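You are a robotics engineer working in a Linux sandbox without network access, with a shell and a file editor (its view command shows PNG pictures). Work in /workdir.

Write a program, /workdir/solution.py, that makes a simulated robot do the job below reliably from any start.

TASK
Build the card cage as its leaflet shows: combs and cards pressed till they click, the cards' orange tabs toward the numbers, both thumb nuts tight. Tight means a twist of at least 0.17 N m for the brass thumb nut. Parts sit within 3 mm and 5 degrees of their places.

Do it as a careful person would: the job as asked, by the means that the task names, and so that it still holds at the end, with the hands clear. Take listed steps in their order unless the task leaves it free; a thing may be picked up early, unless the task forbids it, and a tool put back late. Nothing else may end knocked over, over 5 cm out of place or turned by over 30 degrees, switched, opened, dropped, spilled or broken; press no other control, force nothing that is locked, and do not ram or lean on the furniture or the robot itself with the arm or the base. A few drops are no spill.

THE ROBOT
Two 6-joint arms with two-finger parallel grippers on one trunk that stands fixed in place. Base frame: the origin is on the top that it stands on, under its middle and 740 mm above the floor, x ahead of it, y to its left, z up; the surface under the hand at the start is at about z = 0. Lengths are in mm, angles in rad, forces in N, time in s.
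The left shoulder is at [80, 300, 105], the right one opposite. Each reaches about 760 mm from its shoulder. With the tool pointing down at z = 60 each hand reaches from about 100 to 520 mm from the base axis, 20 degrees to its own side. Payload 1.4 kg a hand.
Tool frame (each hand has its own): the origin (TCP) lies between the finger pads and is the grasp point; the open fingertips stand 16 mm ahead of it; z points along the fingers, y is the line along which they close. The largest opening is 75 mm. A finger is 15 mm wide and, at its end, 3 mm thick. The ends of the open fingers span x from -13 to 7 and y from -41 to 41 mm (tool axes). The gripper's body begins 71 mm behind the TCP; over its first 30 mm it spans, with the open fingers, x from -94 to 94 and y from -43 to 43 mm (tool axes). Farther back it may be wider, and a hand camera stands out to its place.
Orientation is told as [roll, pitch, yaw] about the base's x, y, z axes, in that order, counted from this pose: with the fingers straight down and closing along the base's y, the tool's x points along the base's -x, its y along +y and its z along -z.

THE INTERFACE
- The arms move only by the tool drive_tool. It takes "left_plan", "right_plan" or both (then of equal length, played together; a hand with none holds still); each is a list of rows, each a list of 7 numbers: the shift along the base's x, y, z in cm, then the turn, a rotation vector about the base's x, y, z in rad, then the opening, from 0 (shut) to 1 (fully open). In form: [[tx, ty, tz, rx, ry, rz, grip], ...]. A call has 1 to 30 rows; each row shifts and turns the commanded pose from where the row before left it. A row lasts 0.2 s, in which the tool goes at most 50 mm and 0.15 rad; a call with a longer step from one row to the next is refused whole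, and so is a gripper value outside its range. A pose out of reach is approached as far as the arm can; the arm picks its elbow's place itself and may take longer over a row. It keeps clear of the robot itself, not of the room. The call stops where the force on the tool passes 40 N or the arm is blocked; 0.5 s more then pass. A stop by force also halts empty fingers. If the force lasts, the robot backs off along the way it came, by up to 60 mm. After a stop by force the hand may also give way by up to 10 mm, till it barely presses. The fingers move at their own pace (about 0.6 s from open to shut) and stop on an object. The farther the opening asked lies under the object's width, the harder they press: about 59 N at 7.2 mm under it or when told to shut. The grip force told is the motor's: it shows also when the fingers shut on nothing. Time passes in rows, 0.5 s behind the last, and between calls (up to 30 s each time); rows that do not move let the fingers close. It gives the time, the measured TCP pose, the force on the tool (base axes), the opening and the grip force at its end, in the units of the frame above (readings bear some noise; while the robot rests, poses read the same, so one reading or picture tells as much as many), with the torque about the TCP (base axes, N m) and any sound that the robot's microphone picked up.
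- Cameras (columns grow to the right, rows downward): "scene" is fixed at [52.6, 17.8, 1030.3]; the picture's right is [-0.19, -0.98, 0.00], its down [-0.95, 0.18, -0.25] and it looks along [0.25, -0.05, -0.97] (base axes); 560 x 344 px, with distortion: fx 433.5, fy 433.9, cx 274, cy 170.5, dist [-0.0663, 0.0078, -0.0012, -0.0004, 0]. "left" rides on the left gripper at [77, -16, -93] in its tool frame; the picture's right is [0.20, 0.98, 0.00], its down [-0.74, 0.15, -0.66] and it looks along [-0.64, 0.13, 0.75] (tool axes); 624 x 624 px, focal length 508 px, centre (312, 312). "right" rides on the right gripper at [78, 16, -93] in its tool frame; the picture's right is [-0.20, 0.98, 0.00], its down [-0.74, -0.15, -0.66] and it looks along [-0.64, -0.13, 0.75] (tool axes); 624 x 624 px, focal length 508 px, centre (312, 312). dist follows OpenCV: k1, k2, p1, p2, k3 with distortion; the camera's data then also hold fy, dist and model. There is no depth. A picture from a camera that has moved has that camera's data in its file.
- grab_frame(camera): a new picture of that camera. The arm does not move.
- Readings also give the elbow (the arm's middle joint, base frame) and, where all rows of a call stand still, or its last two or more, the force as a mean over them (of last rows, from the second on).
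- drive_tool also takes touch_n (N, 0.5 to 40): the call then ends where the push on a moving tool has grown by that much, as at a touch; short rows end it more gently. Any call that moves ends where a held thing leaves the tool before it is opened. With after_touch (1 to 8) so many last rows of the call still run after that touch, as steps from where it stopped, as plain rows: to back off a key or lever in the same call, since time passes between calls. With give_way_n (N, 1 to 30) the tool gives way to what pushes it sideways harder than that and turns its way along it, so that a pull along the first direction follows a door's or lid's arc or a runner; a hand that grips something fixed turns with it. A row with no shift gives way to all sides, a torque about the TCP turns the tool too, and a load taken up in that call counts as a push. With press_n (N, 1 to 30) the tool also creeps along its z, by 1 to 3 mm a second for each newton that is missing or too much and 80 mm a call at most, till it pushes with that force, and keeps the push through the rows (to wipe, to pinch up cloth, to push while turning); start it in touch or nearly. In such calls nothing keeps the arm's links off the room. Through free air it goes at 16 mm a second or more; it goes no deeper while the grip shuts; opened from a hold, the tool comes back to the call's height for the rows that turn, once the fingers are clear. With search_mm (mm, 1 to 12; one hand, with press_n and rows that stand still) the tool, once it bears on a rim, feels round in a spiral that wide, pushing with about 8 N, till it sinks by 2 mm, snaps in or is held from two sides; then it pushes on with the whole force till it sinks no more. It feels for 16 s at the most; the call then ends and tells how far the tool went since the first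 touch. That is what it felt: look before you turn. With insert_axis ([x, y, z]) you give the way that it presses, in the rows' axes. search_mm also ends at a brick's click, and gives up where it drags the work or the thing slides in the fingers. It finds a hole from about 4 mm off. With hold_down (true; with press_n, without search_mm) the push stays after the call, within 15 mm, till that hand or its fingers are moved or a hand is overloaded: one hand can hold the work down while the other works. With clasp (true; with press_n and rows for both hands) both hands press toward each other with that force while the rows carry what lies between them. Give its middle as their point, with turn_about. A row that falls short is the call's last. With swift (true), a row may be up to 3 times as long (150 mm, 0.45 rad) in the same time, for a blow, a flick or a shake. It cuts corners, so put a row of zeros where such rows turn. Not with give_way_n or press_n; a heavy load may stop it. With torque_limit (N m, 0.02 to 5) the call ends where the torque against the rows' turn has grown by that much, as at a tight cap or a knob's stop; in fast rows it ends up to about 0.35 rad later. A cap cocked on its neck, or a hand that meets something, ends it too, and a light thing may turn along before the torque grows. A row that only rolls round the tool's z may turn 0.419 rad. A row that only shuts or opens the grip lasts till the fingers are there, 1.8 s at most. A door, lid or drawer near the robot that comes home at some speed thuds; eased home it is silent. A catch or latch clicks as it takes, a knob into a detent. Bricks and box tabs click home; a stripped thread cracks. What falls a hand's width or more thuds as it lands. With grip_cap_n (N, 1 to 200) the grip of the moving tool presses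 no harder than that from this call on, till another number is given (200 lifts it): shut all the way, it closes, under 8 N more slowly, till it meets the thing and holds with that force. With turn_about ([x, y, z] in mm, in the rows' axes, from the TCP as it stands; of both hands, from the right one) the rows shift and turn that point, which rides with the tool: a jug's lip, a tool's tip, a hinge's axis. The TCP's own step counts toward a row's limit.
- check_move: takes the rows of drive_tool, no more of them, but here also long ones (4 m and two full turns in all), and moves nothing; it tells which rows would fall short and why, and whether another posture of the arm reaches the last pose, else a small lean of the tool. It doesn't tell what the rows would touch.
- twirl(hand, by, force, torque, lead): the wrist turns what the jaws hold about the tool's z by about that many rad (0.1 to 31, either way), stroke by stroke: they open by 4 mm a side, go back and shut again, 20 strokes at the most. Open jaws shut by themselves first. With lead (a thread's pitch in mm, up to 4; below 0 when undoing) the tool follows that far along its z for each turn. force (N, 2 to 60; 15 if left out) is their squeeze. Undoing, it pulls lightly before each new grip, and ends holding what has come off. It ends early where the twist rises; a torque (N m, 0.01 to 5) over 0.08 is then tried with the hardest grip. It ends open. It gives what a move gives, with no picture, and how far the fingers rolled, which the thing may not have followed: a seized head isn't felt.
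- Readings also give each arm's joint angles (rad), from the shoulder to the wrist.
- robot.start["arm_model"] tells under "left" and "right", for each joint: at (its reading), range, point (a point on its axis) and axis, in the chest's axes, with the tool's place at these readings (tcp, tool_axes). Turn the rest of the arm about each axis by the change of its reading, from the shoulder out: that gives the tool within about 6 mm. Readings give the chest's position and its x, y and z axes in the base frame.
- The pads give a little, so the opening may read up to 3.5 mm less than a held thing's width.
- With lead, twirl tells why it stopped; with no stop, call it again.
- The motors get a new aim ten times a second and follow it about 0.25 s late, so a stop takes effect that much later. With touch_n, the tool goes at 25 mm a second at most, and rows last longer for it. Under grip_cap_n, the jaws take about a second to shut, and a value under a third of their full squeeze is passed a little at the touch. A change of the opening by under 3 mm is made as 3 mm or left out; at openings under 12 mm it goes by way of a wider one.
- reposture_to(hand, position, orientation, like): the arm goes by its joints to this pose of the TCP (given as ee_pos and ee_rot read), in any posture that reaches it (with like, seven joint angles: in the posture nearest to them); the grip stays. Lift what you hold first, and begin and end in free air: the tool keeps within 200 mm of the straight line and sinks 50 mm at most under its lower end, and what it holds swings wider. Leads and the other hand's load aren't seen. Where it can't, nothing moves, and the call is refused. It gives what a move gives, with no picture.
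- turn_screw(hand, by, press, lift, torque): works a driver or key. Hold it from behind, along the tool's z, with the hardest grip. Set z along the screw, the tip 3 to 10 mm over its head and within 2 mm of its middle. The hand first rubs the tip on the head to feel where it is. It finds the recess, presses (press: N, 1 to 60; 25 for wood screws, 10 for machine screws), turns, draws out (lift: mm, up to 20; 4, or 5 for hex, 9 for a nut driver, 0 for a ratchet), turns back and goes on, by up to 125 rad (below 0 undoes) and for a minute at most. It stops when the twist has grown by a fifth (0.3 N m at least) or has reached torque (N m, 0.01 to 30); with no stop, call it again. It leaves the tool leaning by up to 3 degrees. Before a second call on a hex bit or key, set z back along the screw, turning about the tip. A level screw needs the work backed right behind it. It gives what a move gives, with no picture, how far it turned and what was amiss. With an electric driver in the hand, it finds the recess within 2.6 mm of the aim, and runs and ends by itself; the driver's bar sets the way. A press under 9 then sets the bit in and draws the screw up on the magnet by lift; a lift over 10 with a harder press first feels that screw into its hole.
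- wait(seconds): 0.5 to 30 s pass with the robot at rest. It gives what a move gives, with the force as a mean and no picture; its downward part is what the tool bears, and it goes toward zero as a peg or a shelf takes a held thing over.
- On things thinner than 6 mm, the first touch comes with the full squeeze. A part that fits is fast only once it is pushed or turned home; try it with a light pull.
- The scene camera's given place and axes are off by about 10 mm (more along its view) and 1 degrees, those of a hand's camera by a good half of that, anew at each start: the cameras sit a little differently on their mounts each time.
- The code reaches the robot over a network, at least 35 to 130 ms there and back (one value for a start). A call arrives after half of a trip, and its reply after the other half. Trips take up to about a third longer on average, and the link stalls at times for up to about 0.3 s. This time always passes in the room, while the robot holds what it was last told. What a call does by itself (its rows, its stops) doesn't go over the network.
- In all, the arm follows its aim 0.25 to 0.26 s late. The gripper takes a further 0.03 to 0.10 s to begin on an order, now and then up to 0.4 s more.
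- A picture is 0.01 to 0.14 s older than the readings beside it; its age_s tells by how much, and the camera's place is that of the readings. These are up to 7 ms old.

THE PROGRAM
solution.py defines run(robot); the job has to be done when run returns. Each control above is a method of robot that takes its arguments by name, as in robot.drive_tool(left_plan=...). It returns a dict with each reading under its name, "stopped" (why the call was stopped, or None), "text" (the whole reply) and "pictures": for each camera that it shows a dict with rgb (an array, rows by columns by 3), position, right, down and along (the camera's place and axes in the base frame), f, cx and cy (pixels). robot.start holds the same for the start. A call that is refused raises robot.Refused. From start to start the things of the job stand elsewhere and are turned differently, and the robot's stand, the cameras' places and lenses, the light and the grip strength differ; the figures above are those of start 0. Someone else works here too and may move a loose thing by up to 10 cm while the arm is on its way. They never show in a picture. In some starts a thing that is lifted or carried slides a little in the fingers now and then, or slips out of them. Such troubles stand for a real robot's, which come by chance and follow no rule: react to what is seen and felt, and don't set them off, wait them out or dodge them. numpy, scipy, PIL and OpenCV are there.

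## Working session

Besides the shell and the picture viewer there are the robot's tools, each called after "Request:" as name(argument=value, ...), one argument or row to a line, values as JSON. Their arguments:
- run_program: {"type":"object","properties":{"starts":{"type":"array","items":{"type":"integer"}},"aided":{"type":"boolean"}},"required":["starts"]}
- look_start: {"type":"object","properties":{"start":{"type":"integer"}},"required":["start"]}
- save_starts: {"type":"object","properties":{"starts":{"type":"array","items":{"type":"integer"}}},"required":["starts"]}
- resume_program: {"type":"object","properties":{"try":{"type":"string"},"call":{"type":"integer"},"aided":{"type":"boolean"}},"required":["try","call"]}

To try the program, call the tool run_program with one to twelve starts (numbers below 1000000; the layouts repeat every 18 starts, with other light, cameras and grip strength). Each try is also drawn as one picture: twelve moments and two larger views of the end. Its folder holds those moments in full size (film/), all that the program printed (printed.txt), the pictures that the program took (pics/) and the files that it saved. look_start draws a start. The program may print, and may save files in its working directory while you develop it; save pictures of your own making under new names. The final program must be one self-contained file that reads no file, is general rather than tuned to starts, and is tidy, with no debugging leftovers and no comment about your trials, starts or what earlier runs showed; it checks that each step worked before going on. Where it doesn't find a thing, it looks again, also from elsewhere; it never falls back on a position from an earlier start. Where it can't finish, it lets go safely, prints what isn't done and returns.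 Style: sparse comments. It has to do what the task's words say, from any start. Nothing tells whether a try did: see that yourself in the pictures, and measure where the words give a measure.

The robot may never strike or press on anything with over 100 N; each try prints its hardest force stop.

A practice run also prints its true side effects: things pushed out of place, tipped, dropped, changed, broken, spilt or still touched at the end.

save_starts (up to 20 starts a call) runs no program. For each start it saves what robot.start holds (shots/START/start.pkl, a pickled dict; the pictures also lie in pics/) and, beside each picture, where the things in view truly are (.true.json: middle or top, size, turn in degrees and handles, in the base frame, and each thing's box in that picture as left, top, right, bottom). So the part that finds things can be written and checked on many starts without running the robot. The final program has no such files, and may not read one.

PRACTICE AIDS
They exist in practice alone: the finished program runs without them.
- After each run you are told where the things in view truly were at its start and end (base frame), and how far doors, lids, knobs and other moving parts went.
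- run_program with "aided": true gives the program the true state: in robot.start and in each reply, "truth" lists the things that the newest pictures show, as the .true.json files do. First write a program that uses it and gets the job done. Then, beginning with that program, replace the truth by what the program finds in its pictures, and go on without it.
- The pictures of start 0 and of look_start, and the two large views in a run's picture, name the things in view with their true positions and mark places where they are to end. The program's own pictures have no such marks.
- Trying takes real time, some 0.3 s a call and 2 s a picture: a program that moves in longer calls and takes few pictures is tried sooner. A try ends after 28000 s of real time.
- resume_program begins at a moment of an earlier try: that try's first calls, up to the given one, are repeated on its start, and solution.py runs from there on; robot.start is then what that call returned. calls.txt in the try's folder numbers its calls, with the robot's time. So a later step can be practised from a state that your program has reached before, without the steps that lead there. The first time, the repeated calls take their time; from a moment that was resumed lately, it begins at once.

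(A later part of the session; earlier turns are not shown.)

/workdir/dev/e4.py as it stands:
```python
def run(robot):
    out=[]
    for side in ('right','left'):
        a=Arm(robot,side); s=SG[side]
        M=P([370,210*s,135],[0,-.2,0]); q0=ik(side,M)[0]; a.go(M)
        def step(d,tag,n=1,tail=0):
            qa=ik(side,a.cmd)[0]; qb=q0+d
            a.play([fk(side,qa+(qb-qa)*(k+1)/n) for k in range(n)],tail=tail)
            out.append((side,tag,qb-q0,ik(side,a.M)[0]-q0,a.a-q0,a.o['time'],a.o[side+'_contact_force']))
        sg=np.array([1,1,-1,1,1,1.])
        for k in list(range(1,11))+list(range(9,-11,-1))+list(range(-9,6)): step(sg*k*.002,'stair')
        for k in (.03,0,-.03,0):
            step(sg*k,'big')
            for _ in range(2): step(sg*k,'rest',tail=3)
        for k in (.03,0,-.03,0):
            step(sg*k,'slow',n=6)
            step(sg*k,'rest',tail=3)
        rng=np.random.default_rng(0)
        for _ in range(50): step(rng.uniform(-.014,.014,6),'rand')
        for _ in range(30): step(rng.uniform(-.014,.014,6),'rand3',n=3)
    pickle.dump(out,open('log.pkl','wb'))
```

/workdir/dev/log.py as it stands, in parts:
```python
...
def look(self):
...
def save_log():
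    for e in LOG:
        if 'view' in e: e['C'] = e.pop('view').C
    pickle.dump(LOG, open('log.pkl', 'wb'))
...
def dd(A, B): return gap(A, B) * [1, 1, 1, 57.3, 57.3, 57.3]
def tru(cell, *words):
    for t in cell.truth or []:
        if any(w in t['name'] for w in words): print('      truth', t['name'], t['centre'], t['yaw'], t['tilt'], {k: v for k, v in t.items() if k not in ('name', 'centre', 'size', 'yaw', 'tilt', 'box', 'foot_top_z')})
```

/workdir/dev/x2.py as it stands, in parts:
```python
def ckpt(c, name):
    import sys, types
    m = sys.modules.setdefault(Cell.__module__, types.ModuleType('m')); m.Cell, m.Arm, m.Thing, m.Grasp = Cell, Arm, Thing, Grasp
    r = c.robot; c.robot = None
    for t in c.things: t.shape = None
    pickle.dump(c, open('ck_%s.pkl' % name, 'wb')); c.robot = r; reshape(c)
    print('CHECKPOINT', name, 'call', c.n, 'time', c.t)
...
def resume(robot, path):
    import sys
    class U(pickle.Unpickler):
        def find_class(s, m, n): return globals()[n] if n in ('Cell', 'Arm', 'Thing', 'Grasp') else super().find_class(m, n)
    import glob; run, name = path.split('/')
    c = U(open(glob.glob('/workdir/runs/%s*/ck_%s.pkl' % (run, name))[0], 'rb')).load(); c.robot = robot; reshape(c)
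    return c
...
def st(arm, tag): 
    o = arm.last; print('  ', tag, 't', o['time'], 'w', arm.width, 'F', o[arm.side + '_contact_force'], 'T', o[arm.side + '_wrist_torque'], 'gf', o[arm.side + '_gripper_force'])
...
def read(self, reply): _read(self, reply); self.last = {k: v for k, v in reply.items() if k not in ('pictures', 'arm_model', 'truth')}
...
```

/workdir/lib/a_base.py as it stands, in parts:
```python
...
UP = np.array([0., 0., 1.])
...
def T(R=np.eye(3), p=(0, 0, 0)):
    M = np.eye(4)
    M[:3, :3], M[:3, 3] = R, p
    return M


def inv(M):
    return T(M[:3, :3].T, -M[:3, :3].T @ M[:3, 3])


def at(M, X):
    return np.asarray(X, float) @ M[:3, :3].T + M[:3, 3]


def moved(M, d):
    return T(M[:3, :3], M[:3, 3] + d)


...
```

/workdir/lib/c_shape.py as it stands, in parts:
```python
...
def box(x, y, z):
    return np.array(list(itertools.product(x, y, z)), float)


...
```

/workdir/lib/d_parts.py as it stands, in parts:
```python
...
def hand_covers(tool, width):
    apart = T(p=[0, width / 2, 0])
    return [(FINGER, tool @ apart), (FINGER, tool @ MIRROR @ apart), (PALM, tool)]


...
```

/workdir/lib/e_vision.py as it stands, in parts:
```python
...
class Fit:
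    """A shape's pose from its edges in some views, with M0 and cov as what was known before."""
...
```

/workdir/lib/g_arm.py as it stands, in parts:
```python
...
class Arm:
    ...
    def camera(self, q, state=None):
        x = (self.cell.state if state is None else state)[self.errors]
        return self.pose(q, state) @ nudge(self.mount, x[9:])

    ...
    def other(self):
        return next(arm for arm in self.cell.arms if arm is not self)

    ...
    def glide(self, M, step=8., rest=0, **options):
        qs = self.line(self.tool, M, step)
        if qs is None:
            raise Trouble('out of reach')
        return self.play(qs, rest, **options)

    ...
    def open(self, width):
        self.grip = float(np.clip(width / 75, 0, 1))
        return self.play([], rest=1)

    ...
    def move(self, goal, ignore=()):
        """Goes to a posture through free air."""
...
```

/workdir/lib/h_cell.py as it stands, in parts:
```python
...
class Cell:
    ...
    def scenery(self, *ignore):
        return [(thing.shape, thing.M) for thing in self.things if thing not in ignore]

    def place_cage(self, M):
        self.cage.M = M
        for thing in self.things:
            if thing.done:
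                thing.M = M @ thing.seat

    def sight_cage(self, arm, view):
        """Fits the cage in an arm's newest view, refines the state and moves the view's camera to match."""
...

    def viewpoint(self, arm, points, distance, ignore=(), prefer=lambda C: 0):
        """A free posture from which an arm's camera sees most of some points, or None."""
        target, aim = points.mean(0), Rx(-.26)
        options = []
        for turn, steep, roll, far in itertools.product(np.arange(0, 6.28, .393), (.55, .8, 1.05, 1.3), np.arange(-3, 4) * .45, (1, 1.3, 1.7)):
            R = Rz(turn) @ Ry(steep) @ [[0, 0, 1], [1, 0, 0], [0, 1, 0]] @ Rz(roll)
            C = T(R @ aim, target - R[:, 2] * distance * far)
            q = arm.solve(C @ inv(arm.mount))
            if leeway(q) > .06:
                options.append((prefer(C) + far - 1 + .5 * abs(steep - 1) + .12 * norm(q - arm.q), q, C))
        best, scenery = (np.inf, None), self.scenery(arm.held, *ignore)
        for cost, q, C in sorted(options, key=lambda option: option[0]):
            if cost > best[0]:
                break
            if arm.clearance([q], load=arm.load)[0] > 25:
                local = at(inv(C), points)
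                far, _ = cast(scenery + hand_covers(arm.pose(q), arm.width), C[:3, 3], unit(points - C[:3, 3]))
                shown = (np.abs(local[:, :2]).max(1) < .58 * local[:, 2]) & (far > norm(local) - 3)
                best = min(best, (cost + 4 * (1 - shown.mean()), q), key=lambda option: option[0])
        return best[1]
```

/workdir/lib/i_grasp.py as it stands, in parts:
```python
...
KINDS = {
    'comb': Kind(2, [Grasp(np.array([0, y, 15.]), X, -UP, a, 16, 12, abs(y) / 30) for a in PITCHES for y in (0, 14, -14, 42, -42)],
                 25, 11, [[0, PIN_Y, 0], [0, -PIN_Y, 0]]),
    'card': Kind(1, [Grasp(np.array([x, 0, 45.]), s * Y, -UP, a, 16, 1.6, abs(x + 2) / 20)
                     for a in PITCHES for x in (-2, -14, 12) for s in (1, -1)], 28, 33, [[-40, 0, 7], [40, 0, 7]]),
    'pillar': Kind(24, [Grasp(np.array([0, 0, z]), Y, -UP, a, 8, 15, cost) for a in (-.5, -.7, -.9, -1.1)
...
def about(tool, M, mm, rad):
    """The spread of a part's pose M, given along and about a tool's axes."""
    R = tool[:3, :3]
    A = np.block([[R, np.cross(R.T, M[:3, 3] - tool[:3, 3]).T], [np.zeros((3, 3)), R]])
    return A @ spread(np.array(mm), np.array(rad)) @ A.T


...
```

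View /workdir/tmp/a.png

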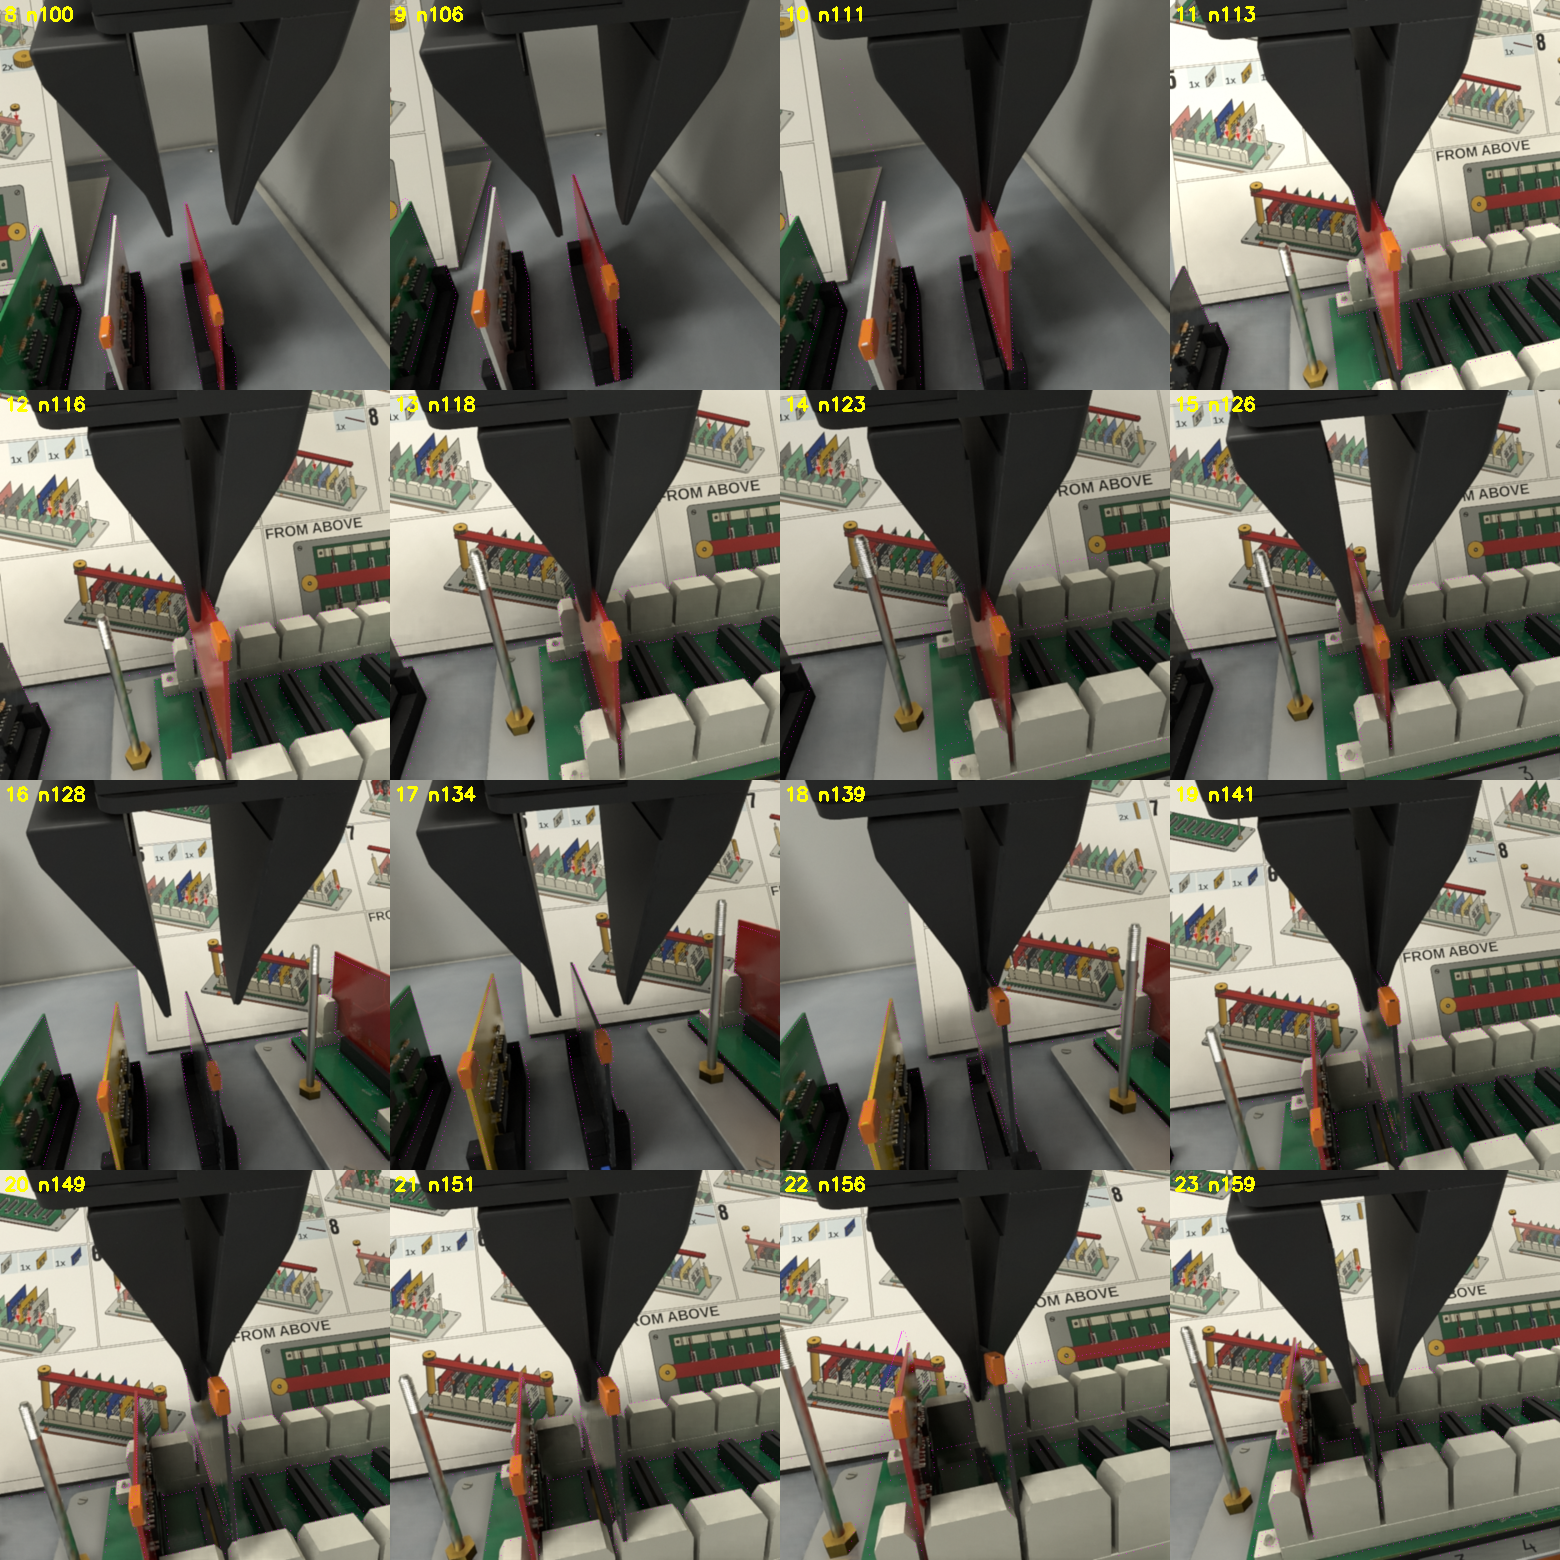

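```bash
cd /workdir
python3 - <<'E'
s=open('lib/h_cell.py').read()
s=s.replace("def viewpoint(self, arm, points, distance, ignore=(), prefer=lambda C: 0):","def viewpoint(self, arm, points, distance, ignore=(), prefer=lambda C: 0, margin=25):")
s=s.replace("best, scenery = (np.inf, None), self.scenery(arm.held, *ignore)","best, scenery = (np.inf, None), self.scenery(arm.held, *ignore) + hand_covers(arm.other.tool, arm.other.width)")
s=s.replace("load=arm.load)[0] > 25:","load=arm.load)[0] > margin:")
open('lib/h_cell.py','w').write(s)
s=open('dev/x1.py').read()
open('dev/x2.py','a').write(s[:s.index('def run(')]+'''
def eye(c, arm):
    part = arm.held; o = arm.other
    pts = np.vstack([at(part.M, part.shape.corners[:8]), at(c.cage.M, box((-30, 25), (-84, 0, 84), [13]))])
    mine = arm.camera(arm.q)[:3, 2]
    q = c.viewpoint(o, pts, 200, [part], lambda C: 2 * abs(C[:3, 2] @ mine), 45); o.move(q)
def both(c, arm, goal, tag=''):
    part = arm.held; vs = []
    for a in (arm, arm.other):
        v = a.look(); k = c.sight_cage(a, v); vs.append((v, inv(c.cage.M) @ v.C, k and (int(k.found), k.count)))
        if a is arm: tool = inv(c.cage.M) @ arm.tool
    for v, C, k in vs: v.C = c.cage.M @ C
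    tool = c.cage.M @ tool; M0 = tool @ inv(arm.G); cov = about(tool, M0, [1.5, 1, 1.5], [.015, .03, .015]); P = KINDS[part.kind].points
    out = []
    for views in ([vs[0][0]], [vs[1][0]], [vs[0][0], vs[1][0]]):
        f = Fit(part.shape, M0, cov, views, c.scenery(part), (9, 5, 3)); out.append('%d/%d %s' % (f.found, f.count, dd(inv(c.cage.M) @ f.M, goal)))
    arm.G = inv(f.M) @ tool; part.M = f.M; c.place_cage(c.cage.M @ inv(tool) @ arm.tool) if 0 else None
    print('  both', tag, vs[0][0].index, vs[0][2], vs[1][2], *out, sep=' | '); tru(c, part.word)
    return inv(c.cage.M) @ f.M
''')
E
cat > dev/x1.py <<'E'
def servo(c, arm, now, want, step=3, **kw):
    D = c.cage.M @ want @ inv(now) @ inv(c.cage.M)
    return arm.glide(D @ arm.tool, step, **kw)
def run(robot):
    try:
        c = resume(robot, '010/hoverred116'); arm = c.arms[1]; goal = T(p=[0, 84, 5.9]); up = lambda z, x=0: T(p=[x, 0, z]) @ goal
        eye(c, arm); now = both(c, arm, goal, 'hover')
        for z in (30, 22, 12):
            servo(c, arm, now, up(z)); now = both(c, arm, goal, z)
        ckpt(c, 'slit')
        for x in (3, 2, 1, -1, -2, -3, 0):
            for k in range(2): servo(c, arm, now, up(8.5, x)); now = both(c, arm, goal, 'aim %s' % x)
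            servo(c, arm, now, up(2, x), 1.5); st(arm, 'down'); now = both(c, arm, goal, 'down %s' % x)
            arm.glide(moved(arm.tool, -5 * UP), 1.5); st(arm, 'more'); now = both(c, arm, goal, 'more %s' % x)
            arm.glide(moved(arm.tool, 12 * UP), 3); st(arm, 'up'); now = both(c, arm, goal, 'up %s' % x)
    finally: save_log()
E
./mk dev/log.py dev/x0.py dev/x2.py dev/x1.py
```

```text
(no output)
```

Request:
resume_program(
  try="010_start0",
  call=116,
  aided=true,
)

```text
start 0: the program ran to its end; ended at 203 s after 117 calls; force stops 0; side effects: cage card0 is still touched; picture: runs/011_start0/film.png
truly, at the start (base frame, mm): spacer pillar middle [303.0, -270.0, 38.0], turned -90.0 degrees; spacer pillar middle [303.0, -325.0, 38.0], turned -90.0 degrees; locking bar middle [217.0, -104.0, 13.0], turned -90.0 degrees; guide comb middle [302.0, -95.0, 18.0], turned -85.0 degrees; guide comb middle [262.0, -112.0, 18.0], turned -90.0 degrees; power card middle [418.0, -391.0, 37.0], turned -90.0 degrees; processor card middle [418.0, 79.0, 37.0], turned -90.0 degrees; memory card middle [418.0, 169.0, 37.0], turned -90.0 degrees; memory card middle [418.0, -301.0, 37.0], turned -90.0 degrees; video card middle [288.0, 89.0, 37.0], turned -90.0 degrees; sound card middle [418.0, 124.0, 37.0], turned -90.0 degrees; port card middle [418.0, -346.0, 37.0], turned -90.0 degrees; brass thumb nut middle [240.0, -363.0, 7.0], turned 34.0 degrees; brass thumb nut middle [137.0, -63.0, 7.0], turned 86.0 degrees; scrap tray middle [398.0, 315.0, 11.0], turned -90.0 degrees; cooling fan middle [374.0, 530.0, 62.0], turned -90.0 degrees
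truly, at the end (base frame, mm): spacer pillar middle [303.0, -270.0, 38.0], turned -90.0 degrees; spacer pillar middle [303.0, -325.0, 38.0], turned -90.0 degrees; locking bar middle [217.0, -104.0, 13.0], turned -90.0 degrees; guide comb middle [459.0, -110.0, 30.0], turned -90.0 degrees; guide comb middle [377.0, -110.0, 30.0], turned -90.0 degrees; power card middle [419.0, -27.0, 53.0], turned -90.0 degrees; processor card middle [418.0, 79.0, 37.0], turned -90.0 degrees; memory card middle [418.0, -301.0, 37.0], turned -90.0 degrees; video card middle [288.0, 89.0, 37.0], turned -90.0 degrees; sound card middle [418.0, 124.0, 37.0], turned -90.0 degrees; port card middle [418.0, -346.0, 37.0], turned -90.0 degrees; brass thumb nut middle [240.0, -363.0, 7.0], turned 34.0 degrees; brass thumb nut middle [137.0, -63.0, 7.0], turned 86.0 degrees; leaflet middle [583.0, -101.0, 133.0], turned -93.0 degrees; scrap tray middle [398.0, 315.0, 11.0], turned -90.0 degrees; steel thumb nut middle [374.0, 474.0, 76.0], turned -90.0 degrees
/137 [-3.94  0.33  6.99 -0.04 -0.07  0.1 ] | 162/251 [-3.95  0.31  7.1  -0.13 -0.1   0.34]
      truth power card [414.0, -27.0, 57.0] -90.0 0 {}
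   down t 191.8 w 0.8 F [0.0, 2.1, 3.6] T [0.02, 0.08, 0.16] gf 58.1
  both | down -3 | 62 | (91, 127) | (77, 100) | 41/113 [-4.36  0.32  5.99  0.11  0.36 -0.28] | 117/135 [-3.83  0.45  5.98  0.09 -0.26  0.17] | 154/248 [-3.96  0.25  5.87  0.07 -0.05 -0.14]
      truth power card [414.0, -27.0, 55.0] -91.0 0 {}
   more t 193.4 w 0.8 F [-0.3, 2.1, 11.8] T [-0.02, 0.27, 0.16] gf 57.7
  both | more -3 | 64 | (87, 123) | (79, 102) | 37/106 [-5.96  0.21  5.59  0.27  1.32 -0.49] | 121/135 [-3.93  0.34  5.96  0.31 -0.31 -0.05] | 158/248 [-3.99  0.22  5.97  0.14 -0.25  0.02]
      truth power card [414.0, -27.0, 56.0] -90.0 0 {}
   up t 195.2 w 0.5 F [-1.2, -1.1, -1.8] T [0.04, 0.03, 0.11] gf 58.2
  both | up -3 | 66 | (87, 122) | (79, 104) | 51/119 [-5.49  0.67 10.24  0.27  1.17  0.15] | 119/139 [-3.88  0.5  10.55  0.24 -0.1  -0.02] | 165/257 [-3.89  0.76 10.68  0.41 -0.11  0.1 ]
      truth power card [414.0, -27.0, 60.0] -91.0 0 {}
  both | aim 0 | 68 | (88, 120) | (76, 101) | 56/117 [-2.9   0.64  9.77  0.26  0.48  0.02] | 118/141 [-3.22  0.46  9.64  0.07  0.4  -0.11] | 174/259 [-3.27  0.64  9.74  0.28  0.49 -0.1 ]
      truth power card [415.0, -27.0, 59.0] -91.0 1 {}
  both | aim 0 | 70 | (90, 119) | (77, 100) | 51/115 [-2.35  0.53  8.17  0.18  0.86 -0.25] | 113/140 [-2.04  0.44  8.21  0.03  0.44 -0.17] | 166/255 [-2.07  0.54  8.25  0.17  0.49 -0.16]
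      truth power card [416.0, -27.0, 58.0] -91.0 1 {}
   down t 199.6 w 0.5 F [-1.1, 2.7, 7.2] T [0.05, 0.04, 0.13] gf 58.1
  both | down 0 | 72 | (82, 118) | (73, 97) | 38/92 [ 0.02  0.31  4.    0.22  0.39 -0.5 ] | 89/111 [-0.02  1.39  4.32  0.98 -0.04 -0.23] | 121/203 [-0.19  0.38  3.98  0.34  0.29 -0.59]
      truth power card [418.0, -27.0, 54.0] -91.0 0 {}
   more t 201.2 w 0.5 F [-2.1, 3.4, 12.4] T [-0.02, 0.06, 0.15] gf 58.1
  both | more 0 | 74 | (82, 117) | (73, 97) | 41/90 [-0.26  0.27  2.43  0.4   0.6  -0.63] | 89/110 [ 0.27  1.33  3.14  1.12 -0.24 -0.55] | 120/201 [ 0.13  0.35  2.88  0.42 -0.06 -0.54]
      truth power card [418.0, -27.0, 53.0] -90.0 0 {}
   up t 203.0 w 0.8 F [-2.6, 0.0, -7.1] T [0.11, 0.03, 0.14] gf 57.6
  both | up 0 | 76 | (80, 117) | (72, 96) | 39/91 [-0.44  0.37  3.    0.26  1.17 -0.62] | 86/111 [ 0.21  1.27  3.33  0.77  0.45 -0.47] | 123/199 [ 0.12  0.42  3.04  0.34  0.6  -0.53]
      truth power card [419.0, -27.0, 53.0] -90.0 1 {}
```

```bash
cd /workdir && cut -c1-250 runs/011_start0/printed.txt | grep -v truth; python3 dev/sh.py 011 2 780 0 1 12 13
```

```text
  both | hover | 0 | (92, 122) | (94, 126) | 50/137 [ 0.04 -0.99 33.27  0.11 -0.09  0.08] | 124/161 [ 0.19 -1.29 32.75 -0.34 -0.75 -0.07] | 166/297 [ 0.14 -1.13 32.75  0.1  -0.65 -0.14]
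  both | 30 | 2 | (93, 119) | (96, 116) | 48/138 [ 1.33  1.08 32.75  0.23  0.42  0.16] | 116/160 [ 1.51  0.86 32.71 -0.07 -0.55  0.14] | 164/297 [ 1.43  0.98 32.73  0.2  -0.41  0.02]
  both | 22 | 4 | (83, 121) | (97, 124) | 47/135 [-1.07 -1.3  20.4  -0.24  0.22  0.06] | 130/153 [-1.18 -1.17 20.04 -0.46 -0.02  0.26] | 175/288 [-1.24 -1.42 19.82 -0.14  0.21 -0.19]
  both | 12 | 6 | (83, 114) | (87, 108) | 29/118 [-1.17  0.52 13.86  0.39  1.08  0.61] | 114/146 [-0.11 -0.05 14.27 -0.13 -0.12  0.22] | 141/267 [-0.11  0.43 14.52  0.15 -0.16  0.84]
CHECKPOINT slit call 128 time 151.2
  both | aim 3 | 8 | (83, 111) | (71, 95) | 37/115 [2.29 0.47 8.64 0.06 0.25 0.14] | 111/141 [ 2.19  0.18  8.02 -0.39 -0.29  0.33] | 147/255 [ 2.07  0.23  7.94  0.15 -0.   -0.25]
  both | aim 3 | 10 | (86, 110) | (69, 93) | 42/114 [ 1.73  0.29  7.95  0.19  1.09 -0.53] | 108/140 [ 3.13 -0.42  8.34 -0.3  -0.28 -0.21] | 146/255 [ 3.04  0.14  8.69 -0.08 -0.11 -0.36]
   down t 155.6 w 0.5 F [0.0, 0.2, 5.1] T [-0.02, -0.07, -0.02] gf 57.5
  both | down 3 | 12 | (84, 109) | (69, 94) | 41/96 [3.81 0.31 5.49 0.06 0.32 0.11] | 83/115 [ 4.06  0.51  5.39  0.18 -0.3  -0.12] | 115/203 [ 4.05  0.33  5.25  0.27 -0.32  0.05]
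   more t 157.2 w 0.5 F [-3.3, 0.2, 12.4] T [-0.01, -0.19, -0.1] gf 57.8
  both | more 3 | 14 | (80, 108) | (71, 94) | 38/89 [3.53 0.3  5.16 0.42 0.47 0.12] | 83/115 [ 4.09  0.43  5.16  0.58 -0.66  0.32] | 115/203 [ 4.01  0.3   5.12  0.54 -0.53  0.11]
   up t 159.0 w 0.5 F [-1.5, -2.0, -0.5] T [0.01, 0.0, -0.03] gf 57.5
  both | up 3 | 16 | (84, 111) | (74, 96) | 57/115 [4.49 0.45 8.62 0.23 0.46 0.32] | 110/140 [ 5.19  0.02  8.37 -0.04 -0.39  0.33] | 154/259 [ 5.13  0.42  8.56  0.3  -0.31  0.38]
  both | aim 2 | 18 | (85, 111) | (69, 96) | 48/114 [ 2.2   0.13  7.12  0.33  1.11 -0.01] | 101/140 [ 3.75 -0.2   7.06 -0.11 -0.12  0.51] | 156/251 [3.63 0.32 7.31 0.24 0.06 0.64]
  both | aim 2 | 20 | (85, 113) | (73, 99) | 53/112 [1.08 0.28 7.5  0.13 0.65 0.37] | 111/140 [ 1.89 -0.23  7.37 -0.42 -0.04  0.44] | 163/253 [ 1.86  0.29  7.6   0.05 -0.01  0.6 ]
   down t 162.7 w 0.5 F [1.9, 1.6, 2.7] T [0.02, -0.01, 0.08] gf 57.9
  both | down 2 | 22 | (89, 117) | (71, 98) | 38/89 [ 1.31  0.36  5.41 -0.   -0.05  0.04] | 85/113 [ 1.    0.76  5.14  0.27 -0.14  0.15] | 122/203 [ 0.85  0.33  5.06  0.09  0.17 -0.11]
   more t 164.3 w 0.5 F [1.1, -0.2, 8.7] T [0.04, -0.01, 0.04] gf 57.9
  both | more 2 | 24 | (79, 112) | (73, 98) | 36/86 [ 0.54  0.27  4.42  0.16  0.48 -0.31] | 86/110 [ 0.99  0.79  4.56  0.46 -0.28  0.07] | 121/196 [ 0.85  0.33  4.44  0.24 -0.01 -0.25]
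   up t 166.1 w 0.5 F [-1.7, -1.5, -1.5] T [0.03, -0.02, 0.04] gf 57.4
  both | up 2 | 26 | (90, 115) | (76, 100) | 42/117 [ 0.09  0.78 11.3   0.29  0.98  0.1 ] | 104/142 [ 0.84  0.22 11.65 -0.08  0.   -0.21] | 155/262 [ 0.86  0.78 12.02  0.12 -0.04  0.24]
  both | aim 1 | 28 | (87, 115) | (75, 99) | 50/116 [ 0.84  0.71 10.24 -0.08  0.16  0.39] | 111/141 [ 0.99  0.09 10.05 -0.56 -0.1   0.05] | 155/257 [ 1.05  0.69 10.38 -0.15 -0.24  0.43]
  both | aim 1 | 30 | (87, 115) | (72, 98) | 44/113 [ 0.65  0.41  6.86 -0.09  0.33 -0.15] | 114/139 [ 0.77  0.04  6.65 -0.55 -0.19  0.08] | 147/253 [ 0.58  0.33  6.82 -0.15  0.16 -0.22]
   down t 169.9 w 0.8 F [0.7, 1.3, 5.5] T [0.06, 0.01, 0.16] gf 58.1
  both | down 1 | 32 | (82, 116) | (73, 97) | 40/89 [ 0.51  0.26  4.53  0.01  0.53 -0.48] | 88/110 [ 0.74  1.    4.64  0.42 -0.15 -0.29] | 121/197 [ 0.61  0.3   4.34  0.22  0.11 -0.58]
   more t 171.6 w 0.5 F [-0.6, 0.6, 12.4] T [0.01, -0.05, 0.12] gf 58.1
  both | more 1 | 34 | (80, 115) | (71, 97) | 39/87 [ 0.6   0.28  3.94  0.21  0.51 -0.59] | 83/110 [ 0.64  1.24  4.35  1.   -0.25 -0.41] | 119/198 [ 0.51  0.33  4.26  0.25 -0.   -0.64]
   up t 173.3 w 0.5 F [-1.4, -0.6, -1.8] T [0.07, 0.0, 0.14] gf 57.2
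  both | up 1 | 36 | (88, 114) | (73, 99) | 51/115 [ 0.27  0.49  7.93  0.04  0.61 -0.17] | 113/140 [ 0.45  0.04  7.95 -0.33 -0.   -0.38] | 161/256 [ 0.43  0.51  8.24 -0.01  0.05 -0.1 ]
  both | aim -1 | 38 | (82, 114) | (74, 100) | 46/116 [ 0.48  0.52  8.33  0.03  0.17 -0.07] | 114/141 [ 0.4   0.2   8.01 -0.29 -0.07 -0.12] | 157/258 [ 0.3   0.46  8.15  0.02  0.14 -0.18]
  both | aim -1 | 40 | (89, 115) | (74, 101) | 49/116 [ 0.81  0.52  7.99  0.28 -0.26  0.  ] | 112/142 [ 0.35  0.17  7.85 -0.04 -0.37 -0.21] | 154/256 [ 0.29  0.52  8.05  0.28 -0.22 -0.14]
   down t 177.2 w 0.5 F [1.0, 1.0, 2.2] T [0.01, 0.02, 0.07] gf 57.9
  both | down -1 | 42 | (82, 116) | (74, 99) | 34/91 [-0.76  0.38  5.35  0.38  0.44 -0.5 ] | 98/124 [ 0.08  0.57  5.58  0.27 -0.58 -0.09] | 123/206 [-0.05  0.48  5.48  0.41 -0.35 -0.23]
   more t 178.8 w 0.5 F [0.6, 0.8, 9.0] T [-0.05, -0.03, 0.12] gf 58.0
  both | more -1 | 44 | (83, 116) | (76, 99) | 36/89 [-0.57  0.38  3.75  0.52  0.11 -0.52] | 87/110 [ 0.17  1.5   4.11  1.32 -0.75 -0.26] | 123/201 [ 0.1   0.45  3.85  0.62 -0.61 -0.45]
   up t 180.6 w 0.5 F [-1.2, -0.4, -2.3] T [0.04, -0.02, 0.1] gf 58.1
  both | up -1 | 46 | (88, 118) | (76, 101) | 55/115 [-0.69  0.5   8.31  0.26  0.29 -0.07] | 117/141 [-0.8   0.3   8.44  0.1  -0.19 -0.26] | 168/255 [-0.85  0.55  8.61  0.26 -0.1  -0.1 ]
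  both | aim -2 | 48 | (90, 118) | (75, 101) | 53/114 [-0.89  0.6   8.33  0.28 -0.07  0.05] | 117/139 [-0.92  0.27  8.14  0.03 -0.34 -0.  ] | 168/252 [-0.95  0.58  8.33  0.27 -0.27  0.05]
  both | aim -2 | 50 | (87, 119) | (78, 103) | 52/116 [-2.07  0.73 10.14  0.36  0.25  0.09] | 118/142 [-1.74  0.37 10.    0.07 -0.11 -0.14] | 166/258 [-1.75  0.71 10.2   0.34 -0.13  0.12]
   down t 184.7 w 0.5 F [1.4, 1.8, 6.2] T [0.05, 0.16, 0.16] gf 58.7
  both | down -2 | 52 | (92, 123) | (78, 101) | 46/98 [-3.1   0.24  5.47 -0.05  0.89 -0.31] | 117/138 [-2.65  0.33  5.76 -0.15  0.19 -0.  ] | 152/232 [-2.74  0.28  5.7  -0.07  0.34 -0.17]
   more t 186.3 w 0.5 F [0.6, 0.4, 14.4] T [0.03, 0.34, 0.1] gf 57.7
  both | more -2 | 54 | (85, 122) | (78, 100) | 43/98 [-2.96  0.33  5.71  0.12  0.48 -0.2 ] | 111/137 [-2.67  0.15  5.87 -0.05 -0.07 -0.18] | 157/245 [-2.77  0.19  5.87  0.06  0.1  -0.35]
   up t 188.2 w 0.5 F [-1.2, -1.1, -1.8] T [0.05, -0.01, 0.11] gf 57.7
  both | up -2 | 56 | (92, 122) | (74, 103) | 56/115 [-3.86  0.56  9.2  -0.04  0.93  0.08] | 119/137 [-3.64  0.2   9.18 -0.39  0.6  -0.19] | 175/252 [-3.63  0.58  9.36 -0.08  0.52  0.17]
  both | aim -3 | 58 | (90, 125) | (75, 102) | 47/115 [-3.53  0.35  7.47 -0.26  0.07  0.05] | 119/137 [-3.91  0.39  7.18 -0.21  0.2   0.19] | 166/252 [-3.94  0.34  7.28 -0.32  0.31  0.06]
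  both | aim -3 | 60 | (87, 125) | (76, 101) | 42/114 [-5.22  0.3   7.06 -0.1   0.81  0.06] | 118/137 [-3.94  0.33  6.99 -0.04 -0.07  0.1 ] | 162/251 [-3.95  0.31  7.1  -0.13 -0.1   0.34]
   down t 191.8 w 0.8 F [0.0, 2.1, 3.6] T [0.02, 0.08, 0.16] gf 58.1
  both | down -3 | 62 | (91, 127) | (77, 100) | 41/113 [-4.36  0.32  5.99  0.11  0.36 -0.28] | 117/135 [-3.83  0.45  5.98  0.09 -0.26  0.17] | 154/248 [-3.96  0.25  5.87  0.07 -0.05 -0.14]
   more t 193.4 w 0.8 F [-0.3, 2.1, 11.8] T [-0.02, 0.27, 0.16] gf 57.7
  both | more -3 | 64 | (87, 123) | (79, 102) | 37/106 [-5.96  0.21  5.59  0.27  1.32 -0.49] | 121/135 [-3.93  0.34  5.96  0.31 -0.31 -0.05] | 158/248 [-3.99  0.22  5.97  0.14 -0.25  0.02]
   up t 195.2 w 0.5 F [-1.2, -1.1, -1.8] T [0.04, 0.03, 0.11] gf 58.2
  both | up -3 | 66 | (87, 122) | (79, 104) | 51/119 [-5.49  0.67 10.24  0.27  1.17  0.15] | 119/139 [-3.88  0.5  10.55  0.24 -0.1  -0.02] | 165/257 [-3.89  0.76 10.68  0.41 -0.11  0.1 ]
  both | aim 0 | 68 | (88, 120) | (76, 101) | 56/117 [-2.9   0.64  9.77  0.26  0.48  0.02] | 118/141 [-3.22  0.46  9.64  0.07  0.4  -0.11] | 174/259 [-3.27  0.64  9.74  0.28  0.49 -0.1 ]
  both | aim 0 | 70 | (90, 119) | (77, 100) | 51/115 [-2.35  0.53  8.17  0.18  0.86 -0.25] | 113/140 [-2.04  0.44  8.21  0.03  0.44 -0.17] | 166/255 [-2.07  0.54  8.25  0.17  0.49 -0.16]
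   down t 199.6 w 0.5 F [-1.1, 2.7, 7.2] T [0.05, 0.04, 0.13] gf 58.1
  both | down 0 | 72 | (82, 118) | (73, 97) | 38/92 [ 0.02  0.31  4.    0.22  0.39 -0.5 ] | 89/111 [-0.02  1.39  4.32  0.98 -0.04 -0.23] | 121/203 [-0.19  0.38  3.98  0.34  0.29 -0.59]
   more t 201.2 w 0.5 F [-2.1, 3.4, 12.4] T [-0.02, 0.06, 0.15] gf 58.1
  both | more 0 | 74 | (82, 117) | (73, 97) | 41/90 [-0.26  0.27  2.43  0.4   0.6  -0.63] | 89/110 [ 0.27  1.33  3.14  1.12 -0.24 -0.55] | 120/201 [ 0.13  0.35  2.88  0.42 -0.06 -0.54]
   up t 203.0 w 0.8 F [-2.6, 0.0, -7.1] T [0.11, 0.03, 0.14] gf 57.6
  both | up 0 | 76 | (80, 117) | (72, 96) | 39/91 [-0.44  0.37  3.    0.26  1.17 -0.62] | 86/111 [ 0.21  1.27  3.33  0.77  0.45 -0.47] | 123/199 [ 0.12  0.42  3.04  0.34  0.6  -0.53]
```

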